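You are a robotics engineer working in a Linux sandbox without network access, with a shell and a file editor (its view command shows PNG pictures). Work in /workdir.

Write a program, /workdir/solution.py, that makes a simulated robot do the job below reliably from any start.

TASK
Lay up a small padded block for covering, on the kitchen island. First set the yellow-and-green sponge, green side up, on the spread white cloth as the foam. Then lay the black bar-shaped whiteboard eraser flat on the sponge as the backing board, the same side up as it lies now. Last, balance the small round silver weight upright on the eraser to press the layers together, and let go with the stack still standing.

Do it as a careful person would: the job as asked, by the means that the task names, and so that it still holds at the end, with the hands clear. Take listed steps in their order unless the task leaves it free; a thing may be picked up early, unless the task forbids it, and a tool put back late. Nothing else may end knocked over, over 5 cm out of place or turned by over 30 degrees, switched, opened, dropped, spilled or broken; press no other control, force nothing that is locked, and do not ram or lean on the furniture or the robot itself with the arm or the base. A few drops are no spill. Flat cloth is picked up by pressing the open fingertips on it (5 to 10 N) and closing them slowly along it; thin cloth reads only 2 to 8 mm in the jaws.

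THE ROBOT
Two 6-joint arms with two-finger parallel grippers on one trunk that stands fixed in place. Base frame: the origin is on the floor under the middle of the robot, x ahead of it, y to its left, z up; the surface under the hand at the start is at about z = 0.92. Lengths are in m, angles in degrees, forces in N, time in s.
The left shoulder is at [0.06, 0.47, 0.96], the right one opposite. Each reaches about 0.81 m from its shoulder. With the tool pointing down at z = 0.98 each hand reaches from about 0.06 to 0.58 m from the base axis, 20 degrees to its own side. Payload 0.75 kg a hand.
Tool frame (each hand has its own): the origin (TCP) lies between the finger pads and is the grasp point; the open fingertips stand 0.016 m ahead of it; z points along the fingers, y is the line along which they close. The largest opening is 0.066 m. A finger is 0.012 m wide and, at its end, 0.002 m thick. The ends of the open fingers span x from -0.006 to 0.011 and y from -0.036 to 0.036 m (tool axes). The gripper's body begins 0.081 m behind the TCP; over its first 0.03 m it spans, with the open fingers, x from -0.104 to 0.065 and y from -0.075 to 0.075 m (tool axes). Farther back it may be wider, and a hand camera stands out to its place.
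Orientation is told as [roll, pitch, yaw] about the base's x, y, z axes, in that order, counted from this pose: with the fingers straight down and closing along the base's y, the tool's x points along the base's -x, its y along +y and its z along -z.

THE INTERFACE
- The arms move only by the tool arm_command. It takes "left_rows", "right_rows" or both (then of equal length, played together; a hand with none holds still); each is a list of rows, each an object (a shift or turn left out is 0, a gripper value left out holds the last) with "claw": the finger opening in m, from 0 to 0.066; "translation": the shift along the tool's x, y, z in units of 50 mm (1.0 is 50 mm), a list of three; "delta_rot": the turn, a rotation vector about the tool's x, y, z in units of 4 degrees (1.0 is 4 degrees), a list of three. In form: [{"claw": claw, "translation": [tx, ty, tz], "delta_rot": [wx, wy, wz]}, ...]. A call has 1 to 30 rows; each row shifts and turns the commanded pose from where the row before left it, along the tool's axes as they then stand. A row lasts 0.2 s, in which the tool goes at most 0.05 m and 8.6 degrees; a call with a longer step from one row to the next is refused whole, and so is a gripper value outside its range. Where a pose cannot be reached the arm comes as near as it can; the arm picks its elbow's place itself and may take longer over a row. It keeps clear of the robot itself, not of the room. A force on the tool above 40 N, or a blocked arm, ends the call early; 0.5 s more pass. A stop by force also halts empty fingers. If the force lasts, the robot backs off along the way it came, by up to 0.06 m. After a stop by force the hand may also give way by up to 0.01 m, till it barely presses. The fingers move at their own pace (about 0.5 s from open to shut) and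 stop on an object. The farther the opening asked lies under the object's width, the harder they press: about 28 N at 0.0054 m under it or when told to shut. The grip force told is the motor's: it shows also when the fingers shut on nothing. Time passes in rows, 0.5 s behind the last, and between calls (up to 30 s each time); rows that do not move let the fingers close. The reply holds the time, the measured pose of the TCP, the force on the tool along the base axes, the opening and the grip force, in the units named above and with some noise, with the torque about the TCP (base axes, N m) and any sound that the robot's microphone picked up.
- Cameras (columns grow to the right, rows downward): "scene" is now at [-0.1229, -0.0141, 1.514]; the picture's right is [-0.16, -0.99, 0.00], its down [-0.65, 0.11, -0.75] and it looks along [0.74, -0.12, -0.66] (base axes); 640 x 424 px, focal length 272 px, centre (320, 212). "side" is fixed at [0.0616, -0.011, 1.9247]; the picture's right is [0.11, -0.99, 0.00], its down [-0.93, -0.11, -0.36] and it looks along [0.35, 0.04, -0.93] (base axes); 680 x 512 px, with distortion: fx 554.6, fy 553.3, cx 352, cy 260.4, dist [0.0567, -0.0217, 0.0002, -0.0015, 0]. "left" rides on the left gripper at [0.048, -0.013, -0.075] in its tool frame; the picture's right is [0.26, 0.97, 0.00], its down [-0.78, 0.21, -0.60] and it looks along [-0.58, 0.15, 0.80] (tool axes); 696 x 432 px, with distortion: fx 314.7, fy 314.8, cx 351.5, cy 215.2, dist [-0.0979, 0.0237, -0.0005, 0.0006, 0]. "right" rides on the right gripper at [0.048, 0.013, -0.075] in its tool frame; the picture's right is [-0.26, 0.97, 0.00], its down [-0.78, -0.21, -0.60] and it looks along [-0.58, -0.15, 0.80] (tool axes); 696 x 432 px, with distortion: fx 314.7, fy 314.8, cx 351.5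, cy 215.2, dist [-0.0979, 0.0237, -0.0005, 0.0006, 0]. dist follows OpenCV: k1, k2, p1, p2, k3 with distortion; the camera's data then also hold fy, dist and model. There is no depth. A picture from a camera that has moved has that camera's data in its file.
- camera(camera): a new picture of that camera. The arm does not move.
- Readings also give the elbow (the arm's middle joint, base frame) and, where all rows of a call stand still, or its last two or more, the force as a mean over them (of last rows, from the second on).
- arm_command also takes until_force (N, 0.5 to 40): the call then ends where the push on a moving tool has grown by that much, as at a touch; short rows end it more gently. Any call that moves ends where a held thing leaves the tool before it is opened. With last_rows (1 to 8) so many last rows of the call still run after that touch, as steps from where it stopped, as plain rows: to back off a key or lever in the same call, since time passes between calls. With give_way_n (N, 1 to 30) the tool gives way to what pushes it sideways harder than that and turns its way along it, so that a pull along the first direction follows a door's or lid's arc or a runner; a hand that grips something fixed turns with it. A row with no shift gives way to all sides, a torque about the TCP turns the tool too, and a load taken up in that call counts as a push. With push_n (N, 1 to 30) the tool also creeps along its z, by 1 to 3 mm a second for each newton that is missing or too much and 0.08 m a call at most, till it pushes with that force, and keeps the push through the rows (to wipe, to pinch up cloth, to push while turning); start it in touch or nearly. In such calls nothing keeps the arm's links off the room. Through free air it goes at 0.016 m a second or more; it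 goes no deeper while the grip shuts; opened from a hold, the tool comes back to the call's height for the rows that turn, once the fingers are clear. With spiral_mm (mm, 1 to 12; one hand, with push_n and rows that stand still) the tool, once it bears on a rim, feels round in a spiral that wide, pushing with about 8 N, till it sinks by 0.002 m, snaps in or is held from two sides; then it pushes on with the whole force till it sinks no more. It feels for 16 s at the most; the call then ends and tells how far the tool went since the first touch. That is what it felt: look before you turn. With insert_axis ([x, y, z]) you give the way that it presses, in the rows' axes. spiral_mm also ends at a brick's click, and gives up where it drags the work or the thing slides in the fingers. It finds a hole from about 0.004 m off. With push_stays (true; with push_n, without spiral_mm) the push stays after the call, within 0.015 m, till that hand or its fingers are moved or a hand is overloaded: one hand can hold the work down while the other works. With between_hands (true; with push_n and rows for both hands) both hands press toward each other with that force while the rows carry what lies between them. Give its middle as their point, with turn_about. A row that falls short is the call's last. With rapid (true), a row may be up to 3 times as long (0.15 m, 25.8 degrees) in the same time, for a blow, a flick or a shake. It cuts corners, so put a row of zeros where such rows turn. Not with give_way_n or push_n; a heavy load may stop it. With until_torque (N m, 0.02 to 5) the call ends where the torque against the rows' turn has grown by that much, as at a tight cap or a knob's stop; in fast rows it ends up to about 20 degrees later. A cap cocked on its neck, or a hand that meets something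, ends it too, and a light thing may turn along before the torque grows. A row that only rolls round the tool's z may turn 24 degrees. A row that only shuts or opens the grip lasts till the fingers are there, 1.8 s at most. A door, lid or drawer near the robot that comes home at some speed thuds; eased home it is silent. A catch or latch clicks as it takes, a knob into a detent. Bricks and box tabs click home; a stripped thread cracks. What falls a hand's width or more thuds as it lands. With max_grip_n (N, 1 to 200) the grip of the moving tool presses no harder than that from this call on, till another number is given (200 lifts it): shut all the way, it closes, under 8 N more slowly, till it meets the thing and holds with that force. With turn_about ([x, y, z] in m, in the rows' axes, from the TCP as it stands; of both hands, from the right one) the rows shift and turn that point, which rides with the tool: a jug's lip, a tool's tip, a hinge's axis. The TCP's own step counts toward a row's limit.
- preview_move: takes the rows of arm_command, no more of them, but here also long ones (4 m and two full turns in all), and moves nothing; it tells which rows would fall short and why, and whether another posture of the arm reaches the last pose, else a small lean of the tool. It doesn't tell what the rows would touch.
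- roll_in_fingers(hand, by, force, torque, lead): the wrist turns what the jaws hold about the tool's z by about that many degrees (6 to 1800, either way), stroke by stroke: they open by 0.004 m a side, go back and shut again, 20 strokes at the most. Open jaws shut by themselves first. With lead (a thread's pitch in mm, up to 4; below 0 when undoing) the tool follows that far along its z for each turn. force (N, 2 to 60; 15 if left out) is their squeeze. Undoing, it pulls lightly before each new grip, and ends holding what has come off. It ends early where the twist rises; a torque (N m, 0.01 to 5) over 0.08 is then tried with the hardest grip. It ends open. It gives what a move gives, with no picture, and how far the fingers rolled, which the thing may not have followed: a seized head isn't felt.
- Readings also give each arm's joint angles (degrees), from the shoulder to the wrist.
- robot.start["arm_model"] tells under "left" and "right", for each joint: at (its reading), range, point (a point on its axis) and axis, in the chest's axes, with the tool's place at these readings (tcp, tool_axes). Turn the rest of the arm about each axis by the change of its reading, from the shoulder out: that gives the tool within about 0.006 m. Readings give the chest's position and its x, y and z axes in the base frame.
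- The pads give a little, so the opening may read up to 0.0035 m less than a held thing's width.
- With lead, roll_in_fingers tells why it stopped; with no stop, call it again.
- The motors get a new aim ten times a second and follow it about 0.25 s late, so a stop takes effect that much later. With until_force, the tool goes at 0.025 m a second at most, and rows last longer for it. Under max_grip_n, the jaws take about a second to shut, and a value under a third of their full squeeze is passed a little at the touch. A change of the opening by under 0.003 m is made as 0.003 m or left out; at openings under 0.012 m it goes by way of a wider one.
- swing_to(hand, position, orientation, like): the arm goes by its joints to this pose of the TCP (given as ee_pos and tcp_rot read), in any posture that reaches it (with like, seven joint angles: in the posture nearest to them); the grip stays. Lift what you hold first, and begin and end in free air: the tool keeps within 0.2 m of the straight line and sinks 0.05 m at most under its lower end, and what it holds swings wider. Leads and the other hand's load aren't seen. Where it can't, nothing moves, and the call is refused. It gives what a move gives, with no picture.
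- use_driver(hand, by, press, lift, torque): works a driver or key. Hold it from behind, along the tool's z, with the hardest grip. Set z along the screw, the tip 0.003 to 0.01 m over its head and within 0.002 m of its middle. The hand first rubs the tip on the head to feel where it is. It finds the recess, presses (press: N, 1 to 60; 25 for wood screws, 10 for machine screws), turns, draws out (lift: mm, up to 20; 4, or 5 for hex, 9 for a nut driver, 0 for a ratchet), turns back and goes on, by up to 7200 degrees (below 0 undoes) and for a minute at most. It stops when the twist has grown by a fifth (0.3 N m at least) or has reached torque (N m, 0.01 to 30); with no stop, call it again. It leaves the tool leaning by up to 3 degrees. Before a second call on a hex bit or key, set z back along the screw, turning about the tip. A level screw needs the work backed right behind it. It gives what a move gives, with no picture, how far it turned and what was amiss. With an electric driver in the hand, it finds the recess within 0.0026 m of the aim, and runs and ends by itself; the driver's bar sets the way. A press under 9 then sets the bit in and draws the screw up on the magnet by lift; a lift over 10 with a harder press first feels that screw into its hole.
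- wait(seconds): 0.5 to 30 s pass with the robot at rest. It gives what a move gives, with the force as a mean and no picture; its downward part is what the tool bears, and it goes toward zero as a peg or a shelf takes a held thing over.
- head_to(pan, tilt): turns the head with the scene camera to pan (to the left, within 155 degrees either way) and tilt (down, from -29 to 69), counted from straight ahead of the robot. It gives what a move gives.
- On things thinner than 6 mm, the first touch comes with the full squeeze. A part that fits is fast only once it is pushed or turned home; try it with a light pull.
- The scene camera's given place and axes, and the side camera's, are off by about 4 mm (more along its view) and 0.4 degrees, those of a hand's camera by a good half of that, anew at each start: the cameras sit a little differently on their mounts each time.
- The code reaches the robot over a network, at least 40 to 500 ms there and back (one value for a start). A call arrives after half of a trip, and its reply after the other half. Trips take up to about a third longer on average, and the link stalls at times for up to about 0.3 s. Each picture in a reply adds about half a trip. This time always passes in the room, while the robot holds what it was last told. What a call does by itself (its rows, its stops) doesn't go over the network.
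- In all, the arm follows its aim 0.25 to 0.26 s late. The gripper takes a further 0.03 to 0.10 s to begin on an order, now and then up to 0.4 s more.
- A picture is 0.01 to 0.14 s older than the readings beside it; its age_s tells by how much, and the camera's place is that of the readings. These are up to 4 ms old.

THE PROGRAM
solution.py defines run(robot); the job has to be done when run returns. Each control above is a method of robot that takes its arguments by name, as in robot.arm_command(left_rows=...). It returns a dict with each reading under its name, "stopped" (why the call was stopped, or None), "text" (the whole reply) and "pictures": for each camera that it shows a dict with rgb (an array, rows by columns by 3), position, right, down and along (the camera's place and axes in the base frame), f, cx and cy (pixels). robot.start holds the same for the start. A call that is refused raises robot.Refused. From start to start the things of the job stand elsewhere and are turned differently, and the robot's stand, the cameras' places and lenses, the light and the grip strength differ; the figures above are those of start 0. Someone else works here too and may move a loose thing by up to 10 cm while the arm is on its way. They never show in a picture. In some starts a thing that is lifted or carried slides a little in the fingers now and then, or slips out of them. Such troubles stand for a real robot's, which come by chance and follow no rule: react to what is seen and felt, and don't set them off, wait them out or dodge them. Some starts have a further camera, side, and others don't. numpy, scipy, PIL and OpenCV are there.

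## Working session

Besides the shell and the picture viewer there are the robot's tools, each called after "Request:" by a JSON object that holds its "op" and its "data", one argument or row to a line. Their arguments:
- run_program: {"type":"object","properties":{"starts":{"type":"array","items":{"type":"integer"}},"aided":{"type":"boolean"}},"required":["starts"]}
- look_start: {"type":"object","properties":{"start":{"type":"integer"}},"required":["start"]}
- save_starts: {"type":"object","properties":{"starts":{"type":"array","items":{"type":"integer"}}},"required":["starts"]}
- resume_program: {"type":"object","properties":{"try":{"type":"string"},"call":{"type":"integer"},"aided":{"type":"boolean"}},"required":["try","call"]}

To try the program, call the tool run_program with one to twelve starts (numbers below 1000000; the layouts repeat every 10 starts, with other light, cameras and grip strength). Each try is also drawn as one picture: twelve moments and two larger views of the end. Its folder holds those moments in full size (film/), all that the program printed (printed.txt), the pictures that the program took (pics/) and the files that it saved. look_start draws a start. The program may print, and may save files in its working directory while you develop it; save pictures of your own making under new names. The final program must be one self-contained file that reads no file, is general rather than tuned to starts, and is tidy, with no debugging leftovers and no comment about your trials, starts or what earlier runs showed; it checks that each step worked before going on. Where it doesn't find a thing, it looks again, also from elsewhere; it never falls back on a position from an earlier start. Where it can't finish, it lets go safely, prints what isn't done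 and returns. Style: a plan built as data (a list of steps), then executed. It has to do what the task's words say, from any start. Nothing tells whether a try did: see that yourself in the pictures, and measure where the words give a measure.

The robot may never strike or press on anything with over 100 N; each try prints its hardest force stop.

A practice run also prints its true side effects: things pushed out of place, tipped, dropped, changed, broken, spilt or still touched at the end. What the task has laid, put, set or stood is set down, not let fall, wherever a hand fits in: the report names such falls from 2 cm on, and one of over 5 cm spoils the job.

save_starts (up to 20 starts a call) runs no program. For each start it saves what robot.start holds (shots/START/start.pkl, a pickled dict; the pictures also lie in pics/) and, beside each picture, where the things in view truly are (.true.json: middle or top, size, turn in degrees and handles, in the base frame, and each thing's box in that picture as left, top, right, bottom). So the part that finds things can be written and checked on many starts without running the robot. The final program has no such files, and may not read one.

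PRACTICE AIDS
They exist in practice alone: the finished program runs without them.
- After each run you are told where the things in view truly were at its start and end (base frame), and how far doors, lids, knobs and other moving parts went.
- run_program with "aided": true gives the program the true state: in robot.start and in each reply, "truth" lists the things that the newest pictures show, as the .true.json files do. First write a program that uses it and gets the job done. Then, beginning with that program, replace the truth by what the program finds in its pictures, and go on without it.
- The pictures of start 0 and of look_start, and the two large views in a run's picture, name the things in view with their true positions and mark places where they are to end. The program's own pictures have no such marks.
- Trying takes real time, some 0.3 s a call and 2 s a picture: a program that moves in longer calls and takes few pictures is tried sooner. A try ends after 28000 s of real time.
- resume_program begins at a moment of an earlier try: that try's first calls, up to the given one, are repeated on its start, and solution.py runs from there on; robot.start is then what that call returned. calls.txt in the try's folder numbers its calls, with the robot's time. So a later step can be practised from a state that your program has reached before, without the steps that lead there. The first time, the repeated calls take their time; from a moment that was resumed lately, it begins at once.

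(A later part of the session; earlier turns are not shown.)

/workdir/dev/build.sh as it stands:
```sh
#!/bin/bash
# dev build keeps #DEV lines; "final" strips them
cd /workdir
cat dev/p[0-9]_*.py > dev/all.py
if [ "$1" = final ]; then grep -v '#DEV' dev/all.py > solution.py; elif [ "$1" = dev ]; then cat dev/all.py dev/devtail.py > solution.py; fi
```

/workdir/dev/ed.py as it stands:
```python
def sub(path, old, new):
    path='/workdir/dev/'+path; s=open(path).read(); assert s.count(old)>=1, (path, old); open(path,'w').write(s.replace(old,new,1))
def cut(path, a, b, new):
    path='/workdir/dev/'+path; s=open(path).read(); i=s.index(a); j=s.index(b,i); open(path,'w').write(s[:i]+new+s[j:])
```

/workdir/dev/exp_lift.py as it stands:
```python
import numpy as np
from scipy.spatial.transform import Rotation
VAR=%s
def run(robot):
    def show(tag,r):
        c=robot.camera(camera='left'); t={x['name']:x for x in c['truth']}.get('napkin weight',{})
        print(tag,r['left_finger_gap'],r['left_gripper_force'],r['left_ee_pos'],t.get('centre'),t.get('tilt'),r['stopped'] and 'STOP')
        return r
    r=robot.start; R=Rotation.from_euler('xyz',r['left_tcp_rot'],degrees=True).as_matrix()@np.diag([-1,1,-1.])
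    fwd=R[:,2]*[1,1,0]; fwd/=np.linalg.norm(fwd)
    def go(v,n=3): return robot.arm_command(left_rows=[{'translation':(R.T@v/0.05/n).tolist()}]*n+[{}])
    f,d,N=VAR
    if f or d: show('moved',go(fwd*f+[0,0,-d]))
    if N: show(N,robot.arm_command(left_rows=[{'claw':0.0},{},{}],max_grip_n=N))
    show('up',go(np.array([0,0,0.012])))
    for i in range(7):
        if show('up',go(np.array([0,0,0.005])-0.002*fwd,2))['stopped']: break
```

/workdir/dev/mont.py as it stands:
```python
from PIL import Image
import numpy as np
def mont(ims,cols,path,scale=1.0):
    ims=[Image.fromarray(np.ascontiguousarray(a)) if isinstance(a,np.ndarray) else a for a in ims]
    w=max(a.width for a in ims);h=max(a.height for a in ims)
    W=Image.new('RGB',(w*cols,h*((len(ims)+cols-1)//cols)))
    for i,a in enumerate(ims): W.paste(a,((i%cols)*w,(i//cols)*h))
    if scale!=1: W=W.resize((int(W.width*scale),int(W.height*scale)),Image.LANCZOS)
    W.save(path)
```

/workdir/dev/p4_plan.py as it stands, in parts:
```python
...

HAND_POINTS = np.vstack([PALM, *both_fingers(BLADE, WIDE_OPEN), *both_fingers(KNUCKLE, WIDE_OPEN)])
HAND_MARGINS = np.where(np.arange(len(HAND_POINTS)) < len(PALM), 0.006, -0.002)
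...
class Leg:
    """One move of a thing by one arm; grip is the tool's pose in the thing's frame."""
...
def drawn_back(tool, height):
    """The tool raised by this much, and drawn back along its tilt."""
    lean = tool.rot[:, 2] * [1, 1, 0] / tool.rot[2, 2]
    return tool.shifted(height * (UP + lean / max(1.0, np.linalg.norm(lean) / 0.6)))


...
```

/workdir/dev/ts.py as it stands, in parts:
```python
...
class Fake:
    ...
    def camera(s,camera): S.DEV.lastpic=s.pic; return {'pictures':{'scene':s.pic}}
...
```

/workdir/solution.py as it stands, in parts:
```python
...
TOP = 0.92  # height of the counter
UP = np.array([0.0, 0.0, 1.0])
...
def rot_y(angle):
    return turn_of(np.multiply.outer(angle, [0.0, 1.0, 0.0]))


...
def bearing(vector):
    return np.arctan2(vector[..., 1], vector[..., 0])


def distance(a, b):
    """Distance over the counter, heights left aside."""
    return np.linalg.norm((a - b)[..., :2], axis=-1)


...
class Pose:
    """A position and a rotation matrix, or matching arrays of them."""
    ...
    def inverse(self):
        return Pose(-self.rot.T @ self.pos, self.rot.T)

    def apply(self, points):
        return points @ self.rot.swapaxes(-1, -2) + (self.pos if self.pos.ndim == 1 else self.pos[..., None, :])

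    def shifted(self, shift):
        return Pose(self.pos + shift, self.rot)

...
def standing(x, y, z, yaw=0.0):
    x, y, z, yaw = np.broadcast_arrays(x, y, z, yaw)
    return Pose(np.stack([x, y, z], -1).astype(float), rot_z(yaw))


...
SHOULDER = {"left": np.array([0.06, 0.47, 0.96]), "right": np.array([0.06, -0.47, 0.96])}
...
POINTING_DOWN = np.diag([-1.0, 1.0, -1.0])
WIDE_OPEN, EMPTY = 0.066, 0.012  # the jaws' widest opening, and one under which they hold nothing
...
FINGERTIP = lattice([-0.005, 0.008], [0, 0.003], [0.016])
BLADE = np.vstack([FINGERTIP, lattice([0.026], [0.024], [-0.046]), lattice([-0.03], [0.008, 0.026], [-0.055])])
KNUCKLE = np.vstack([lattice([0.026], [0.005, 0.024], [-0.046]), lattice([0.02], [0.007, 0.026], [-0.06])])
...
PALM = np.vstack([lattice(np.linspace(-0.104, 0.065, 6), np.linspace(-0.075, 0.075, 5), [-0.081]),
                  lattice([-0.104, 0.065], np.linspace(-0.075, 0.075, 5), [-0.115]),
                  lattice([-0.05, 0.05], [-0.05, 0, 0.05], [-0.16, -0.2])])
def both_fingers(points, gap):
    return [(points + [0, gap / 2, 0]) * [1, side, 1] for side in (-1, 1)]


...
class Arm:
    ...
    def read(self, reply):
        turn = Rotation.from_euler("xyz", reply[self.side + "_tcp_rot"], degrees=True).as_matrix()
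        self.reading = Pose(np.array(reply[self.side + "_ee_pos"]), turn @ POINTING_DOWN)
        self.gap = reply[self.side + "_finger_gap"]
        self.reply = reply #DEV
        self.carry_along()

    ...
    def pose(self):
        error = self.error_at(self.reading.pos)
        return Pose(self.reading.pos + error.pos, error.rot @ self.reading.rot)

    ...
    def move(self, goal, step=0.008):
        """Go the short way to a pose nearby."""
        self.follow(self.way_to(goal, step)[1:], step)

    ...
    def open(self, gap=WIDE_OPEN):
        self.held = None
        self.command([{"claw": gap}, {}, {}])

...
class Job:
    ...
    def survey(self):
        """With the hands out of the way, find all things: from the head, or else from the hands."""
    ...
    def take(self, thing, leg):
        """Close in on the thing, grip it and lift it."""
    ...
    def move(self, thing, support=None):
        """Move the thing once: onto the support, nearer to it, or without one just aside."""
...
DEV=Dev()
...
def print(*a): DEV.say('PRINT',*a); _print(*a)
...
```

```bash
cd /workdir && grep -n 'HOOK' runs/031_start33/dev.txt; awk '/HOOK/{f=1} f' runs/031_start33/dev.txt | cut -c1-170 | head -120
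```

```text
102:HOOK beyond 35.66886202210802
HOOK beyond 35.66886202210802
#33 right reg (184, 185) err [ 0.1 -7.1 -2.4] [ 0.3  1.8 -0.9] bend 52 gap 0.066
   confirm weight (0.96, 0.85, 1.0) [357.1  60.  920.3] -90 dt [5.1 0. ] 
#34 right reg (133, 133) err [-0.2 -6.8 -2.2] [ 0.2  1.7 -0.9] bend 50 gap 0.066
   confirm weight (0.96, 0.97, 1.0) [357.   59.9 920.4] -90 dt [ 5.  -0.1] 
   miss [-0.1  0.9  1.4] 0.5
#35 right reg (67, 67) err [-0.3 -6.6 -2.3] [ 0.4  1.7 -0.8] bend 49 gap 0.066
   confirm weight (1.0, 0.97, 1.0) [357.   59.8 920.2] -90 dt [ 5.  -0.2] 
   miss [ 0.1 -1.5  0.6] 0.3
gap 0.0388 26.3 offset [-1.2 -2.1 -2.1] after [-1.6 -2.4 -2.3]
#36 right reg (76, 76) err [-0.2 -6.9 -2.2] [ 0.3  1.7 -0.9] bend 50 gap 0.0388
#37 right reg (73, 76) err [ 2.4 -5.2 -2.8] [ 0.2  2.  -0.8] bend 39 gap 0.0388
   miss [-2.6  0.7 34. ] 0.0
#38 right reg (33, 33) err [ 1.6 -4.2 -2.7] [ 0.3  2.  -0.8] bend 45 gap 0.0388
   miss [-2.3 -2.  -1.2] 0.0
#39 right reg (39, 39) err [ 2.  -4.7 -2.5] [ 0.3  1.9 -0.7] bend 45 gap 0.0653
   confirm weight (0.79, 0.98, 1.0) [472.6 -26.7 925.2] -89 dt [4.6 0.3] 
#40 right reg (106, 111) err [ 2.5 -5.4 -2.3] [ 0.2  1.8 -0.8] bend 44 gap 0.0656
   confirm weight (0.92, 0.91, 1.0) [472.6 -26.9 925.1] -89 dt [4.6 1.1] 
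#41 head 0
   confirm cloth (0.77, 0.84, 0.6) [548.3 -73.  920. ] 11 dt [12.3  1. ] 
   confirm sponge (0.5, 0.4, 0.06) None dt None 
   confirm eraser (1.0, 0.97, 1.0) [567.  -89.2 955.5] 25 dt [10.   0.8] 
   search weight (0.93, 1.0) [462. -26. 925.] 0 dt [-6.  2.] 0.86
#42 head 1
   confirm sponge (0.66, 0.99, 0.27) [553.3 -85.7 925. ] 33 dt [10.3 -1.7] 
LEG eraser stack right cost 1.04 yaw/roll/tilt [  0.5   0.  -35. ] -> [ -5.5   0.  -35. ] to [553.3 -85.7 956. ]
#43 right reg (178, 219) err [ 5.6 -4.7 -2.7] [ 0.6  1.8 -1. ] bend 54 gap 0.0656
   confirm eraser (1.0, 1.0, 0.83) [564.4 -88.5 955.8] 27 dt [7.4 1.5] 
#44 right reg (155, 190) err [ 5.4 -5.8 -2.2] [ 0.6  1.5 -1.3] bend 56 gap 0.0656
   confirm eraser (1.0, 1.0, 0.97) [564.3 -89.3 956.2] 27 dt [7.3 0.7] 
   miss [2.4 1.8 1.4] 0.7
#45 right reg (75, 107) err [ 6.3 -5.  -2.8] [ 0.5  1.5 -1.4] bend 55 gap 0.0656
   confirm eraser (0.97, 1.0, 1.0) [564.  -88.7 956.6] 27 dt [7.  1.3] 
   miss [-0.3  1.3 -2. ] 0.3
gap 0.0292 25.7 offset [-0.3  1.3 -2. ] after [ 1.   1.5 -1.2]
#46 right reg (137, 158) err [ 5.7 -5.4 -2.3] [ 0.6  1.7 -1.3] bend 56 gap 0.0292
   held eraser (0.91, 1.0, 0.9) [-1.2 -0.5 -0.7] [ 0.2  1.1 -0.2]
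#47 right reg (129, 151) err [ 5.3 -4.2 -2.6] [ 0.6  1.7 -1.2] bend 56 gap 0.0292
   held eraser (0.8, 1.0, 0.9) [-0.1  0.   0.2] [ 0.1  0.1 -0. ]
   confirm sponge (0.78, 1.0, 0.1) [548.4 -83.2 925. ] 29 dt [6.4 0.8] 
   miss [ 1.9 -4.  31.7] 0.0
#48 right reg (109, 132) err [ 5.7 -4.8 -2.3] [ 0.6  1.7 -1.3] bend 58 gap 0.0292
   held eraser (0.93, 1.0, 0.9) [-0.1 -0.  -0.1] [-0.2 -0.2 -0.1]
   confirm sponge (1.0, 1.0, 0.12) [548.2 -83.3 925. ] 29 dt [6.2 0.7] 
   miss [-0.2 -0.3 12.4] 0.0
#49 right reg (85, 107) err [ 5.8 -4.8 -2.4] [ 0.6  1.7 -1.2] bend 59 gap 0.0292
   held eraser (0.93, 1.0, 0.89) [-0.1  0.   0.1] [-0.1 -0.1 -0. ]
   confirm sponge (1.0, 1.0, 0.17) [546.3 -80.2 924.6] 32 dt [6.3 0.8] 
   miss [ 1.7 -6.4  0.5] 0.0
#50 right reg (89, 110) err [ 5.8 -4.8 -2.4] [ 0.6  1.6 -1.2] bend 59 gap 0.0292
   held eraser (0.93, 1.0, 0.89) [ 0. -0.  0.] [-0.1 -0.  -0. ]
   confirm sponge (0.83, 1.0, 0.21) [543.6 -77.1 924.9] 34 dt [6.6 0.9] 
   miss [  2.1 -10.9   0.1] 0.0
PRINT Looking again: the eraser has come down off the middle of the sponge
#51 head 0
   confirm cloth (0.46, 0.69, 0.36) [537.8 -69.2 920. ] 10 dt [ 25.8 -20.2] 
   confirm sponge (0.68, 0.98, 0.66) [527.4 -62.1 924.9] 37 dt [12.4 -6.1] 
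   confirm weight (0.73, 0.9) [462. -26. 925.] 0 dt [ 1. -4.] 
LEG eraser shift right cost 1.32 yaw/roll/tilt [-13.1   0.2 -35.1] -> [ -3.5   0.1 -36. ] to [ 600. -240.  920.]
#52 right reg (65, 84) err [ 9.  -2.7 -2.8] [ 0.7  1.9 -1.3] bend 72 gap 0.0292
   held eraser (0.9, 1.0, 0.89) [-0.6  0.   0.1] [-0.1  0.4 -0.1]
   miss [ 1.5  2.9 36.6] 0.0
#53 right reg (40, 48) err [ 8.1 -2.5 -3.1] [ 0.7  1.8 -0.8] bend 77 gap 0.0292
   held eraser (0.89, 0.79, 0.9) [ 1.  -0.2 -0.5] [ 0.1 -0.4 -0.1]
   miss [ 2.1 -0.3  1. ] 0.0
#54 right reg (63, 103) err [ 8.  -2.4 -3.5] [ 0.6  1.7 -0.9] bend 77 gap 0.066
   confirm eraser (0.95, 0.76, 1.0) [ 601.9 -240.   919.3] 20 dt [8.9 1. ] 
#55 right reg (133, 160) err [ 7.9 -2.9 -2.8] [ 0.7  1.8 -0.9] bend 80 gap 0.066
   confirm eraser (0.98, 0.97, 0.97) [ 600.9 -240.1  919.6] 20 dt [7.9 0.9] 
#56 head 0
   confirm cloth (0.4, 0.71, 0.52) [536.  -69.4 920. ] 10 dt [ 24.  -20.4] 
   confirm sponge (0.9, 0.96, 1.0) [521.2 -54.6 924.9] 41 dt [6.2 1.4] 
   confirm eraser (1.0, 0.9, 1.0) [ 599.  -239.9  920. ] 16 dt [6.  1.1] 
   confirm weight (0.87, 0.85) [462. -26. 925.] 0 dt [ 1. -4.] 
LEG weight shift right cost 1.70 yaw/roll/tilt [ 48.3   0.  -25. ] -> [ 51.6   0.  -25. ] to [360. -30. 920.]
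#57 right reg (163, 171) err [ 2.6 -4.5 -2. ] [ 0.2  2.3 -0.9] bend 47 gap 0.066
   confirm weight (0.63, 0.99, 0.97) [465.  -22.2 925. ] 90 dt [ 4.  -0.2] 
#58 right reg (112, 119) err [ 2.  -4.7 -1.9] [ 0.3  2.4 -0.7] bend 44 gap 0.066
   confirm weight (0.5, 0.97, 1.0) None dt None 
   search weight (0.5, 0.97, 1.0) None dt None 0.83
   lingers 0.95 1.0
   miss [ 2.4 -0.8  1.1] 0.4
#59 right reg (84, 85) err [ 2.1 -5.  -1.4] [ 0.4  2.4 -0.5] bend 45 gap 0.066
   confirm weight (0.51, 0.94, 1.0) None dt None 
   search weight (0.53, 0.94, 1.0) None dt None 0.8
   lingers 0.83 1.0
   miss [ 2.4  0.7 10.2] 1.3
#60 right reg (80, 82) err [ 2.  -5.2 -1.2] [ 0.3  2.4 -0.4] bend 46 gap 0.0656
   confirm weight (0.35, 0.93, 0.98) None dt None 
   search weight (0.33, 0.9, 1.0) None dt None 0.76
   lingers 0.86 1.0
   miss [1.2 0.5 3.3] 0.8
#61 right reg (81, 82) err [ 1.8 -5.2 -1.4] [ 0.3  2.4 -0.5] bend 46 gap 0.0656
   confirm weight (0.44, 0.92, 1.0) None dt None 
   search weight (0.44, 0.92, 1.0) None dt None 0.75
   lingers 0.84 1.0
   miss [1.1 1.  3.3] 0.5
gap 0.0388 24.7 offset [2.1 0.6 1.9] after [ 0.8 -0.2 -1.1]
#62 right reg (58, 59) err [ 2.8 -4.6 -2.3] [ 0.3  2.4 -0.6] bend 46 gap 0.0388
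#63 right reg (44, 44) err [ 1.8 -5.7 -1.4] [ 0.6  2.3 -0.4] bend 68 gap 0.0388
   miss [-1.   0.  19.6] 0.0
#64 right reg (58, 63) err [ 1.8 -5.1 -1.8] [ 0.7  2.2 -0.4] bend 71 gap 0.0388
   miss [0.2 1.2 1.8] 0.0
#65 right reg (97, 97) err [ 2.  -5.2 -1.6] [ 0.7  2.2 -0.3] bend 72 gap 0.0656
   confirm weight (0.92, 0.75, 1.0) [355.3 -25.7 919.9] 100 dt [5.3 0.3] 
#66 right reg (136, 137) err [ 2.  -5.7 -1.7] [ 0.5  2.3 -0.5] bend 70 gap 0.0656
   confirm weight (0.86, 0.9, 1.0) [355.  -26.5 920.2] 100 dt [ 5.  -0.5] 
#67 head 0
   confirm cloth (0.67, 0.93, 0.61) [523.3 -57.6 919.9] 18 dt [13.3  1.4] 
   confirm sponge (0.42, 0.81, 1.0) None dt None 
   search sponge (0.97, 0.96, 1.0) [524.8 -69.1 924.9] 39 dt [ 7.8 -0.1] 0.91
   confirm eraser (0.96, 0.86, 1.0) [ 598.8 -240.   920. ] 19 dt [5.8 1. ] 
   confirm weight (0.89, 0.6) [355.  -26.5 920. ] 100 dt [ 5.  -0.5] 
LEG eraser stack right cost 0.59 yaw/roll/tilt [ -3.1   0.  -25. ] -> [ -2.   0. -25.] to [524.8 -69.1 955.9]
#68 right reg (180, 206) err [ 7.2 -3.3 -2.2] [ 0.3  1.8 -1.4] bend 64 gap 0.0656
   confirm eraser (0.98, 0.99, 0.97) [ 601.1 -239.7  919.6] 21 dt [8.1 1.3] 
#69 right reg (141, 170) err [ 7.3 -3.1 -1.7] [ 0.4  1.9 -1.3] bend 64 gap 0.0656
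   confirm eraser (0.95, 0.96, 0.98) [ 601.2 -239.9  919.6] 20 dt [8.2 1.1] 
   miss [-0.   2.1  1.1] 0.9
```

```bash
cd /workdir && cat dev/sh.py | head -30; python dev/sh.py 031_start33 '[37,38,39,41]' 2 1.0; sed -n 60,101p runs/031_start33/dev.txt | cut -c1-150 | grep -E 'head|sponge|eraser|cloth'
```

```text
import sys,glob,pickle,cv2,numpy as np; sys.path.insert(0,'/workdir/dev')
from mont import mont
run=sorted(glob.glob(f'/workdir/runs/*{sys.argv[1]}'))[-1]; log=pickle.load(open(run+'/log.pkl','rb'))
idx=eval(sys.argv[2]); cols=int(sys.argv[3]) if len(sys.argv)>3 else 4; sc=float(sys.argv[4]) if len(sys.argv)>4 else 0.55
ims=[]
for i in idx:
    if i>len(log): continue
    e=log[i-1 if i>0 else i]; a=e['pic']['rgb'].copy()
    for uv,ok in e['marks']:
        for u in uv: cv2.circle(a,(int(round(u[0])),int(round(u[1]))),1 if e['side']!='head' else 0,(255,0,0) if ok else (255,0,255),-1)
    cv2.putText(a,str(e['n']),(5,30),0,1,(255,255,0),2); ims.append(a)
mont(ims,cols,'/workdir/pics/m0.png',sc)
   confirm eraser (0.98, 1.0, 1.0) [545.1 -73.6 955.5] 23 dt [8.1 1.4] 
#21 head 0
   confirm cloth (0.83, 0.89, 0.64) [540.4 -72.1 920. ] 9 dt [11.4  0.9] 
   confirm sponge (0.78, 0.89, 0.14) [538. -77. 925.] 24 dt [5. 0.] 
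   confirm eraser (1.0, 0.98, 1.0) [547.3 -73.7 955.5] 22 dt [10.3  1.3] 
#23 head 0
   confirm cloth (0.83, 0.89, 0.64) [540.4 -72.2 920. ] 9 dt [11.4  0.8] 
   confirm sponge (0.81, 0.91, 0.15) [537.9 -77.  925. ] 24 dt [ 4.9 -0. ] 
   confirm eraser (1.0, 0.98, 1.0) [547.2 -73.7 955.5] 22 dt [10.2  1.3] 
#32 head 0
   confirm cloth (0.85, 0.89, 0.64) [540.4 -72.2 920. ] 9 dt [11.4  0.8] 
   confirm sponge (0.81, 0.9, 0.15) [537.9 -77.  925. ] 24 dt [4.9 0. ] 
   confirm eraser (1.0, 0.98, 1.0) [547.1 -73.8 955.5] 22 dt [10.1  1.2] 
```

View /workdir/pics/m0.png

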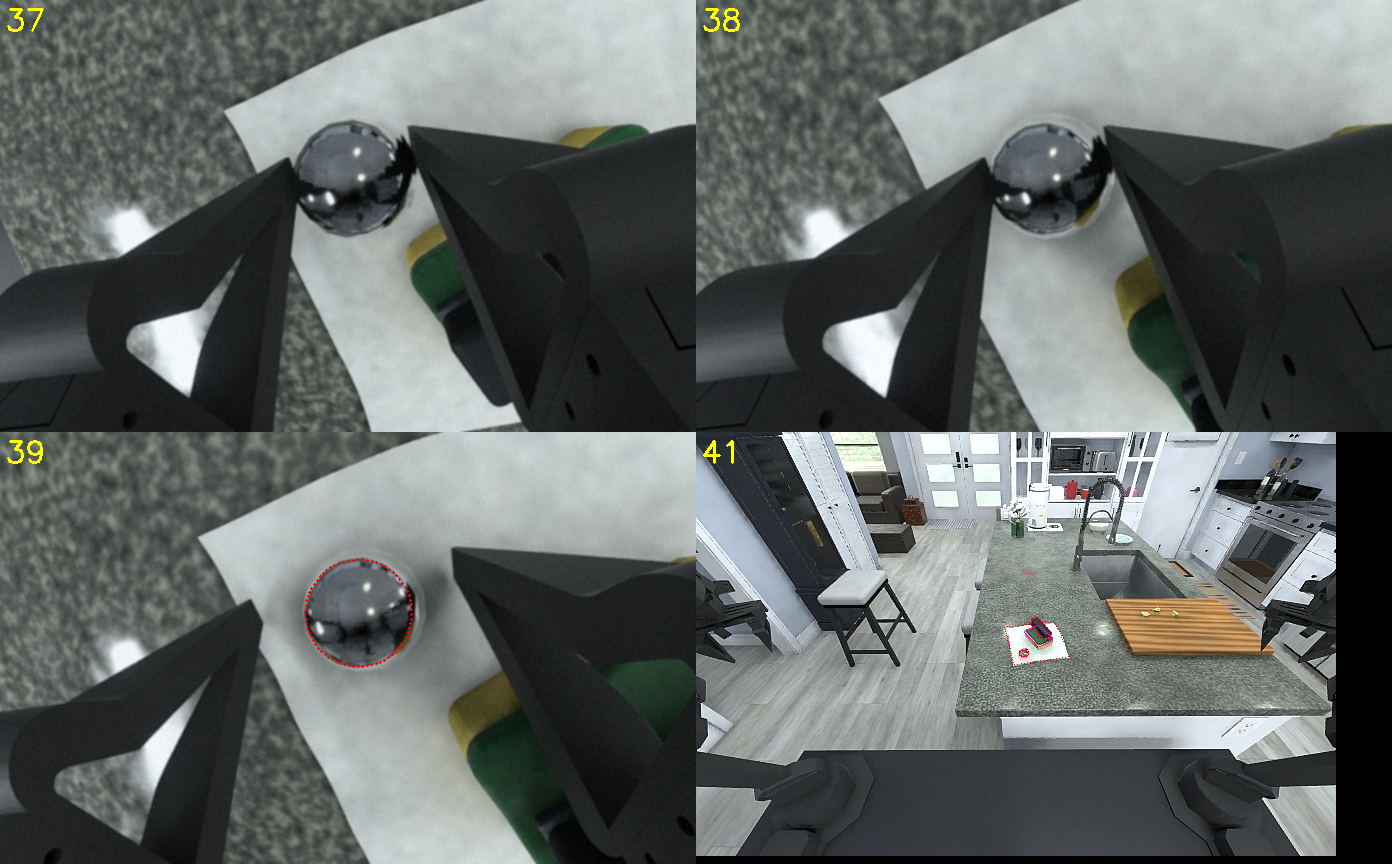

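```bash
cd /workdir && python - <<'E'
open('solution.py','w').write(open('dev/exp_lift.py').read()%'(0,0,0)')
E
```

```text
(no output)
```

Request:
{"op": "resume_program", "data": {
  "try": "031_start35",
  "call": 87,
  "aided": true
}}

```text
start 35: the program ran to its end; ended at 189 s after 10 calls; force stops 0; side effects: none; picture: runs/032_start35/film.png
truly, at the start (base frame, m): sponge middle [0.486, -0.102, 0.936]; dish cloth middle [0.523, 0.118, 0.923], its own corners [[0.41, 0.207, 0.924], [0.431, 0.011, 0.923], [0.629, 0.032, 0.923], [0.607, 0.228, 0.923]], 100% lying open; whiteboard eraser middle [0.334, -0.087, 0.933], turned -107.0 degrees; napkin weight middle [0.373, 0.166, 0.933], turned -56.0 degrees; butcher block board middle [0.402, -0.445, 0.932], turned -90.0 degrees; squeezed lime wedge middle [0.442, -0.44, 0.952], turned 10.0 degrees; squeezed lime wedge middle [0.472, -0.38, 0.952], turned -40.0 degrees; squeezed lime wedge middle [0.442, -0.32, 0.952], turned -90.0 degrees
truly, at the end (base frame, m): sponge middle [0.529, 0.118, 0.941]; dish cloth middle [0.528, 0.118, 0.923], its own corners [[0.415, 0.206, 0.924], [0.438, 0.011, 0.923], [0.636, 0.033, 0.923], [0.612, 0.229, 0.923]], 100% lying open; whiteboard eraser middle [0.529, 0.118, 0.97], turned -33.0 degrees; napkin weight middle [0.363, 0.178, 0.933], turned -63.0 degrees; butcher block board middle [0.402, -0.445, 0.932], turned -90.0 degrees; squeezed lime wedge middle [0.442, -0.44, 0.952], turned 10.0 degrees; squeezed lime wedge middle [0.472, -0.38, 0.952], turned -40.0 degrees; squeezed lime wedge middle [0.442, -0.32, 0.952], turned -90.0 degrees
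truly, parts that move: island top drawer slides from 0 (shut) to 450 (open) mm: 0 at the start, 0 to 0 on the way, 0 at the end
up 0.0387 26.3 [0.36, 0.1879, 0.9374] [0.359, 0.185, 0.934] 0 None
up 0.0387 26.1 [0.3581, 0.189, 0.9375] [0.357, 0.186, 0.934] 1 None
up 0.0387 25.9 [0.3561, 0.19, 0.9375] [0.355, 0.187, 0.934] 1 None
up 0.0312 25.4 [0.3554, 0.1906, 0.9513] [0.358, 0.184, 0.933] 0 None
up 0.0 21.4 [0.3546, 0.1921, 0.9585] [0.363, 0.178, 0.933] 0 STOP
```

```bash
cd /workdir && cat > dev/exp_lift.py <<'E'
import numpy as np
from scipy.spatial.transform import Rotation
VAR=%s
def run(robot):
    def show(tag,r):
        c=robot.camera(camera='left'); t={x['name']:x for x in c['truth']}.get('napkin weight',{})
        print(tag,r['left_finger_gap'],r['left_gripper_force'],r['left_ee_pos'],r['left_wrist_force'],t.get('centre'),t.get('tilt'),r['stopped'] and 'STOP')
        return r
    r=robot.arm_command(left_rows=[{}]); R=Rotation.from_euler('xyz',r['left_tcp_rot'],degrees=True).as_matrix()@np.diag([-1,1,-1.])
    show('start',r)
    fwd=R[:,2]*[1,1,0]; fwd/=np.linalg.norm(fwd)
    def go(v,n=3): return robot.arm_command(left_rows=[{'translation':(R.T@v/0.05/n).tolist()}]*n+[{}])
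    f,d,N=VAR
    if f or d: show('moved',go(fwd*f+[0,0,-d]))
    if N: show(N,robot.arm_command(left_rows=[{'claw':0.0},{},{}],max_grip_n=N))
    show('up',go(np.array([0,0,0.018])))
    for i in range(5):
        if show('up',go(np.array([0,0,0.007]),2))['stopped']: break
E
python - <<'E'
open('/workdir/solution.py','w').write(open('/workdir/dev/exp_lift.py').read()%'(0,0,28)')
E
grep -n -B8 -A3 -m1 'HOOK' runs/031_start35/dev.txt | cut -c1-140 | tail -5;  awk '/HOOK/{f=1} f' runs/031_start35/dev.txt | cut -c1-150 | head -16
```

```text
97-LEG weight stack left cost 0.44 yaw/roll/tilt [ 19.4   0.  -25. ] -> [ 21.1   0.  -25. ] to [457.1  27.2 925. ]
98:HOOK beyond 73.9721516681601
99-#31 left reg (164, 164) err [  1.7 -12.7   0.6] [-1.6 -1.6  3.1] bend 98 gap 0.066
100-   confirm weight (0.89, 1.0, 1.0) [366.7 159.9 920.1] -30 dt [-6.3 -6.1] 
101-#32 left reg (100, 101) err [  1.4 -12.8   0.7] [-1.6 -1.5  3.1] bend 100 gap 0.066
HOOK beyond 73.9721516681601
#31 left reg (164, 164) err [  1.7 -12.7   0.6] [-1.6 -1.6  3.1] bend 98 gap 0.066
   confirm weight (0.89, 1.0, 1.0) [366.7 159.9 920.1] -30 dt [-6.3 -6.1] 
#32 left reg (100, 101) err [  1.4 -12.8   0.7] [-1.6 -1.5  3.1] bend 100 gap 0.066
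   confirm weight (0.9, 0.99, 1.0) [366.3 159.6 920. ] -30 dt [-6.7 -6.4] 
   miss [-0.8  1.2  0.2] 0.1
#33 left reg (48, 48) err [  1.4 -12.4   0.6] [-1.6 -1.5  3.2] bend 100 gap 0.066
   confirm weight (0.86, 0.94, 1.0) [366.3 160.1 920.2] -30 dt [-6.7 -5.9] 
   miss [-1.3  0.2 -0.6] 0.3
gap 0.0385 25.8 offset [ 1.1 -0.5 -0.9] after [ 1.5  0.3 -0.8]
STOPPED stopped in row 7 (left hand): the held thing left the tool; the commanded pose is now the measured one
PRINT Looking again: the weight has slipped out of the fingers
#34 head 0
   confirm cloth (0.88, 0.89, 0.56) [529.3 111.5 920. ] 6 dt [ 1.3 -6.5] 
   confirm sponge (0.75, 0.84, 0.12) [522.2 113.5 925. ] -35 dt [-6.8 -4.5] 
   confirm eraser (1.0, 0.94, 1.0) [523.9 111.4 955.7] -31 dt [-5.1 -6.6] 
```

Request:
{"op": "resume_program", "data": {
  "try": "031_start35",
  "call": 85,
  "aided": true
}}

```text
start 35: the program ran to its end; ended at 184 s after 8 calls; force stops 0; side effects: napkin weight is still touched; picture: runs/033_start35/film.png
truly, at the start (base frame, m): sponge middle [0.486, -0.102, 0.936]; dish cloth middle [0.523, 0.118, 0.923], its own corners [[0.41, 0.207, 0.924], [0.431, 0.011, 0.923], [0.629, 0.032, 0.923], [0.607, 0.228, 0.923]], 100% lying open; whiteboard eraser middle [0.334, -0.087, 0.933], turned -107.0 degrees; napkin weight middle [0.373, 0.166, 0.933], turned -56.0 degrees; butcher block board middle [0.402, -0.445, 0.932], turned -90.0 degrees; squeezed lime wedge middle [0.442, -0.44, 0.952], turned 10.0 degrees; squeezed lime wedge middle [0.472, -0.38, 0.952], turned -40.0 degrees; squeezed lime wedge middle [0.442, -0.32, 0.952], turned -90.0 degrees
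truly, at the end (base frame, m): sponge middle [0.529, 0.118, 0.941]; dish cloth middle [0.528, 0.118, 0.923], its own corners [[0.415, 0.206, 0.924], [0.438, 0.011, 0.923], [0.636, 0.033, 0.923], [0.612, 0.229, 0.923]], 100% lying open; whiteboard eraser middle [0.529, 0.118, 0.97], turned -33.0 degrees; napkin weight middle [0.371, 0.172, 0.933], turned -64.0 degrees; butcher block board middle [0.402, -0.445, 0.932], turned -90.0 degrees; squeezed lime wedge middle [0.442, -0.44, 0.952], turned 10.0 degrees; squeezed lime wedge middle [0.472, -0.38, 0.952], turned -40.0 degrees; squeezed lime wedge middle [0.442, -0.32, 0.952], turned -90.0 degrees
truly, parts that move: island top drawer slides from 0 (shut) to 450 (open) mm: 0 at the start, 0 to 0 on the way, 0 at the end
start 0.0658 0.2 [0.361, 0.1869, 0.937] [0.5, 1.6, 9.3] [0.361, 0.182, 0.933] 0 None
28 0.0387 25.9 [0.362, 0.1876, 0.9373] [-0.1, 2.0, 6.7] [0.362, 0.183, 0.934] 1 None
up 0.0387 25.9 [0.3588, 0.1888, 0.9401] [-1.3, 0.5, -8.5] [0.359, 0.185, 0.937] 2 None
up 0.0068 1.7 [0.3606, 0.187, 0.9573] [-1.9, 1.4, 0.4] [0.371, 0.172, 0.933] 0 STOP
```

```bash
cd /workdir && ls runs/033_start35/pics | grep png; python - <<'E'
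import sys,glob,cv2; sys.path.insert(0,'/workdir/dev')
from mont import mont
fs=sorted(glob.glob('/workdir/runs/033_start35/pics/*left.png'))[-4:]
ims=[cv2.resize(cv2.imread(f)[80:300,200:520,::-1],None,fx=2.1,fy=2.1,interpolation=cv2.INTER_CUBIC) for f in fs]
mont(ims,2,'/workdir/pics/m0.png',1.0)
open('/workdir/solution.py','w').write(open('/workdir/dev/exp_lift.py').read()%'(-0.005,0.004,14)')
E
```

```text
109_left.png
111_left.png
114_left.png
116_left.png
118_left.png
```

View /workdir/pics/m0.png

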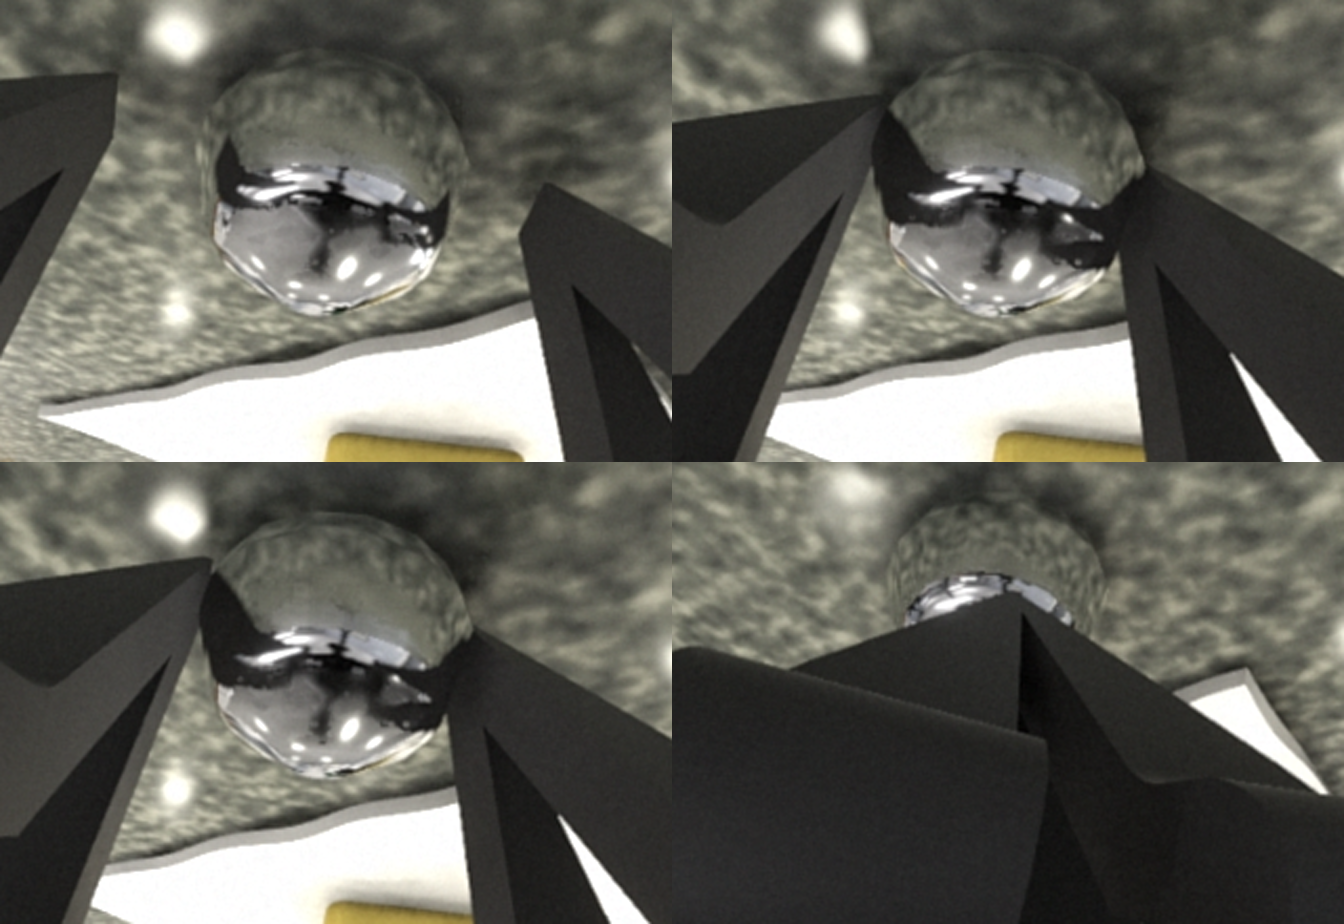

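Request:
{"op": "resume_program", "data": {
  "try": "031_start35",
  "call": 85,
  "aided": true
}}

```text
start 35: the program ran to its end; ended at 193 s after 18 calls; force stops 0; side effects: napkin weight is still touched; picture: runs/034_start35/film.png
truly, at the start (base frame, m): sponge middle [0.486, -0.102, 0.936]; dish cloth middle [0.523, 0.118, 0.923], its own corners [[0.41, 0.207, 0.924], [0.431, 0.011, 0.923], [0.629, 0.032, 0.923], [0.607, 0.228, 0.923]], 100% lying open; whiteboard eraser middle [0.334, -0.087, 0.933], turned -107.0 degrees; napkin weight middle [0.373, 0.166, 0.933], turned -56.0 degrees; butcher block board middle [0.402, -0.445, 0.932], turned -90.0 degrees; squeezed lime wedge middle [0.442, -0.44, 0.952], turned 10.0 degrees; squeezed lime wedge middle [0.472, -0.38, 0.952], turned -40.0 degrees; squeezed lime wedge middle [0.442, -0.32, 0.952], turned -90.0 degrees
truly, at the end (base frame, m): sponge middle [0.529, 0.118, 0.941]; dish cloth middle [0.528, 0.118, 0.923], its own corners [[0.415, 0.206, 0.924], [0.438, 0.011, 0.923], [0.636, 0.033, 0.923], [0.612, 0.229, 0.923]], 100% lying open; whiteboard eraser middle [0.529, 0.118, 0.97], turned -33.0 degrees; napkin weight middle [0.356, 0.185, 0.964], turned -64.0 degrees; butcher block board middle [0.402, -0.445, 0.932], turned -90.0 degrees; squeezed lime wedge middle [0.442, -0.44, 0.952], turned 10.0 degrees; squeezed lime wedge middle [0.472, -0.38, 0.952], turned -40.0 degrees; squeezed lime wedge middle [0.442, -0.32, 0.952], turned -90.0 degrees
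start 0.0658 0.4 [0.3611, 0.1871, 0.9372] [0.4, 2.0, 8.7] [0.361, 0.182, 0.933] 0 None
moved 0.0658 0.1 [0.3609, 0.1873, 0.9371] [5.3, -5.0, 13.9] [0.361, 0.182, 0.933] 0 None
14 0.039 12.6 [0.3593, 0.1872, 0.9371] [0.6, 0.7, 7.8] [0.36, 0.182, 0.934] 0 None
up 0.039 12.1 [0.3548, 0.1911, 0.9379] [-3.5, 3.6, -8.6] [0.356, 0.186, 0.934] 0 None
up 0.039 11.9 [0.3546, 0.1911, 0.9409] [-1.0, 0.6, -10.1] [0.356, 0.186, 0.937] 1 None
up 0.039 12.7 [0.3546, 0.1912, 0.9465] [0.8, -0.8, -11.3] [0.355, 0.186, 0.943] 1 None
up 0.039 11.6 [0.3545, 0.1914, 0.9542] [0.5, -1.0, -9.5] [0.355, 0.186, 0.951] 1 None
up 0.039 12.0 [0.3553, 0.1906, 0.9615] [1.8, -1.3, -9.5] [0.356, 0.186, 0.958] 1 None
up 0.039 12.5 [0.3555, 0.1905, 0.9679] [0.3, -0.2, -10.9] [0.356, 0.185, 0.964] 1 None
```

```bash
cd /workdir && python - <<'E'
open('/workdir/solution.py','w').write(open('/workdir/dev/exp_lift.py').read()%'(0,0.003,14)')
E
```

```text
(no output)
```

Request:
{"op": "resume_program", "data": {
  "try": "031_start35",
  "call": 85,
  "aided": true
}}

```text
start 35: the program ran to its end; ended at 193 s after 18 calls; force stops 0; side effects: napkin weight is still touched; picture: runs/035_start35/film.png
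truly, at the start (base frame, m): sponge middle [0.486, -0.102, 0.936]; dish cloth middle [0.523, 0.118, 0.923], its own corners [[0.41, 0.207, 0.924], [0.431, 0.011, 0.923], [0.629, 0.032, 0.923], [0.607, 0.228, 0.923]], 100% lying open; whiteboard eraser middle [0.334, -0.087, 0.933], turned -107.0 degrees; napkin weight middle [0.373, 0.166, 0.933], turned -56.0 degrees; butcher block board middle [0.402, -0.445, 0.932], turned -90.0 degrees; squeezed lime wedge middle [0.442, -0.44, 0.952], turned 10.0 degrees; squeezed lime wedge middle [0.472, -0.38, 0.952], turned -40.0 degrees; squeezed lime wedge middle [0.442, -0.32, 0.952], turned -90.0 degrees
truly, at the end (base frame, m): sponge middle [0.529, 0.118, 0.941]; dish cloth middle [0.528, 0.118, 0.923], its own corners [[0.415, 0.206, 0.924], [0.438, 0.011, 0.923], [0.636, 0.033, 0.923], [0.612, 0.229, 0.923]], 100% lying open; whiteboard eraser middle [0.529, 0.118, 0.97], turned -33.0 degrees; napkin weight middle [0.358, 0.183, 0.965], turned -64.0 degrees; butcher block board middle [0.402, -0.445, 0.932], turned -90.0 degrees; squeezed lime wedge middle [0.442, -0.44, 0.952], turned 10.0 degrees; squeezed lime wedge middle [0.472, -0.38, 0.952], turned -40.0 degrees; squeezed lime wedge middle [0.442, -0.32, 0.952], turned -90.0 degrees
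start 0.0658 0.4 [0.3611, 0.1871, 0.9372] [0.4, 2.0, 8.7] [0.361, 0.182, 0.933] 0 None
moved 0.0658 0.1 [0.3611, 0.1862, 0.9371] [-1.0, 0.4, 14.7] [0.361, 0.182, 0.933] 0 None
14 0.039 11.8 [0.361, 0.1853, 0.9371] [-1.0, 2.1, 10.8] [0.36, 0.182, 0.934] 0 None
up 0.039 11.4 [0.3584, 0.1869, 0.9401] [-5.5, 3.3, -7.9] [0.358, 0.184, 0.936] 1 None
up 0.039 11.2 [0.3581, 0.1873, 0.9427] [-2.1, 0.2, -9.8] [0.357, 0.184, 0.939] 2 None
up 0.039 11.6 [0.3582, 0.1875, 0.9468] [0.8, -1.3, -11.0] [0.357, 0.184, 0.943] 2 None
up 0.039 11.9 [0.358, 0.1876, 0.9544] [0.8, -1.9, -10.2] [0.357, 0.184, 0.951] 2 None
up 0.039 11.4 [0.359, 0.187, 0.9624] [0.2, -0.7, -10.1] [0.358, 0.184, 0.959] 2 None
up 0.039 11.8 [0.3592, 0.187, 0.9688] [0.3, -0.4, -10.9] [0.358, 0.183, 0.965] 2 None
```

```bash
cd /workdir && python - <<'E'
open('/workdir/solution.py','w').write(open('/workdir/dev/exp_lift.py').read()%'(-0.005,0.004,28)')
E
```

```text
(no output)
```

Request:
{"op": "resume_program", "data": {
  "try": "031_start35",
  "call": 85,
  "aided": true
}}

```text
start 35: the program ran to its end; ended at 192 s after 18 calls; force stops 0; side effects: napkin weight is still touched; picture: runs/036_start35/film.png
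truly, at the start (base frame, m): sponge middle [0.486, -0.102, 0.936]; dish cloth middle [0.523, 0.118, 0.923], its own corners [[0.41, 0.207, 0.924], [0.431, 0.011, 0.923], [0.629, 0.032, 0.923], [0.607, 0.228, 0.923]], 100% lying open; whiteboard eraser middle [0.334, -0.087, 0.933], turned -107.0 degrees; napkin weight middle [0.373, 0.166, 0.933], turned -56.0 degrees; butcher block board middle [0.402, -0.445, 0.932], turned -90.0 degrees; squeezed lime wedge middle [0.442, -0.44, 0.952], turned 10.0 degrees; squeezed lime wedge middle [0.472, -0.38, 0.952], turned -40.0 degrees; squeezed lime wedge middle [0.442, -0.32, 0.952], turned -90.0 degrees
truly, at the end (base frame, m): sponge middle [0.529, 0.118, 0.941]; dish cloth middle [0.528, 0.118, 0.923], its own corners [[0.415, 0.206, 0.924], [0.438, 0.011, 0.923], [0.636, 0.033, 0.923], [0.612, 0.229, 0.923]], 100% lying open; whiteboard eraser middle [0.529, 0.118, 0.97], turned -33.0 degrees; napkin weight middle [0.357, 0.186, 0.964], turned -65.0 degrees; butcher block board middle [0.402, -0.445, 0.932], turned -90.0 degrees; squeezed lime wedge middle [0.442, -0.44, 0.952], turned 10.0 degrees; squeezed lime wedge middle [0.472, -0.38, 0.952], turned -40.0 degrees; squeezed lime wedge middle [0.442, -0.32, 0.952], turned -90.0 degrees
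start 0.0658 0.4 [0.3611, 0.1871, 0.9372] [0.4, 2.0, 8.7] [0.361, 0.182, 0.933] 0 None
moved 0.0658 0.1 [0.3609, 0.1873, 0.9371] [5.3, -4.9, 13.9] [0.361, 0.182, 0.933] 0 None
28 0.0387 26.2 [0.361, 0.1888, 0.937] [4.0, 0.0, 9.6] [0.362, 0.184, 0.934] 0 None
up 0.0387 25.9 [0.3554, 0.1921, 0.9375] [-2.8, 3.0, -8.8] [0.356, 0.187, 0.934] 1 None
up 0.0387 26.1 [0.3554, 0.192, 0.9405] [-0.7, 0.5, -11.0] [0.356, 0.187, 0.937] 1 None
up 0.0387 26.5 [0.3555, 0.1918, 0.9464] [1.5, 0.1, -11.4] [0.356, 0.187, 0.943] 1 None
up 0.0387 26.1 [0.355, 0.1922, 0.9539] [1.3, -0.9, -10.8] [0.356, 0.187, 0.95] 1 None
up 0.0387 25.8 [0.3555, 0.1918, 0.9614] [1.7, -0.8, -9.3] [0.356, 0.187, 0.958] 1 None
up 0.0387 26.3 [0.3561, 0.1909, 0.9676] [0.1, -0.6, -10.9] [0.357, 0.186, 0.964] 1 None
```

```bash
cd /workdir && cat > dev/exp_map.py <<'E'

def _run(robot):
    job=Job(robot); job.survey()
    w=job.things['weight']; home=w.pose.pos.copy()
    arm=min(job.arms,key=lambda a:distance(SHOULDER[a.side],home))
    combos=list(itertools.product((12,25,38),(-7,-4,-1,2),(10,16,28)))
    np.random.default_rng(int(home[0]*1e7)%1000).shuffle(combos)
    out=[]
    for tilt,fwd,force in combos:
        try:
            if not w.pose: job.survey()
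            yaw=bearing(w.pose.pos-SHOULDER[arm.side])
            rot=rot_y(-np.radians(tilt))@POINTING_DOWN
            grip=Pose(-rot@np.array([0.008,0,0.016])+[fwd/1000,0,0.001],rot)
            leg=Leg(0,arm,grip,standing(*w.pose.pos,yaw),standing(*home,bearing(home-SHOULDER[arm.side])),True)
            w.squeeze=force; rec=dict(tilt=tilt,fwd=fwd,force=force,stage='approach'); out.append(rec)
            shut=arm.shut
            def spy(f):
                shut(f); rec['stage']='lift'; rec['gap']=arm.gap; rec['F']=arm.reply[arm.side+'_gripper_force']
                rec['corner']=(w.pose.inverse()@arm.pose).apply(np.array([0.008,0,0.016]))*1000
            arm.shut=spy
            try: job.take(w,leg)
            finally: arm.shut=shut
            rec['stage']='carry'; t=DEV.truth['napkin weight']; rec['a']=(t.get('tilt'),round(1000*(t['centre'][2]-arm.reading.pos[2]),1))
            p=arm.pose
            arm.move(p.shifted([0.04,0.03,0.0]),0.02); arm.move(p.shifted([-0.03,-0.03,0.01]),0.02); arm.move(p,0.02)
            robot.camera(camera=arm.side); t=DEV.truth['napkin weight']; rec['b']=(t.get('tilt'),round(1000*(t['centre'][2]-arm.reading.pos[2]),1))
            arm.among_things=True
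            arm.move(leg.target.shifted(-0.003*UP)@arm.grip.inverse(),0.004)
            w.pose=standing(*w.pose.pos[:2],TOP); arm.open(); rec['stage']='ok'; w.ruled_out=[]
            arm.move(drawn_back(arm.pose,0.05)); arm.among_things=False
        except Trouble as e:
            rec['why']=str(e); w.ruled_out=[]; job.survey()
    pickle.dump(out,open('grips.pkl','wb')); job.survey()
    print(sum(r['stage']=='ok' for r in out),len(out))
E
cd dev && python - <<'E'
from ed import sub
sub('p4_plan.py','''HAND_POINTS = np.vstack([PALM, *both_fingers(BLADE, WIDE_OPEN), *both_fingers(KNUCKLE, WIDE_OPEN)])''','''FINGER_POINTS = np.vstack([FINGERTIP, KNUCKLE, *np.linspace(FINGERTIP[[0, 1, 3]], BLADE[[5, 6, 4]], 5)[1:]])
HAND_POINTS = np.vstack([PALM, *both_fingers(FINGER_POINTS, WIDE_OPEN)])''')
E
cd .. && dev/build.sh dev && cat dev/exp_map.py >> solution.py && python -c "
import solution as s; print(s.FINGER_POINTS*1000)"
```

```text
[[ -5.    0.   16. ]
 [ -5.    3.   16. ]
 [  8.    0.   16. ]
 [  8.    3.   16. ]
 [ 26.    5.  -46. ]
 [ 26.   24.  -46. ]
 [ 20.    7.  -60. ]
 [ 20.   26.  -60. ]
 [-11.2   2.   -1.8]
 [-11.2   8.8  -1.8]
 [ 12.5   8.2   0.5]
 [-17.5   4.  -19.5]
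 [-17.5  14.5 -19.5]
 [ 17.   13.5 -15. ]
 [-23.8   6.  -37.3]
 [-23.8  20.2 -37.3]
 [ 21.5  18.8 -30.5]
 [-30.    8.  -55. ]
 [-30.   26.  -55. ]
 [ 26.   24.  -46. ]]
```

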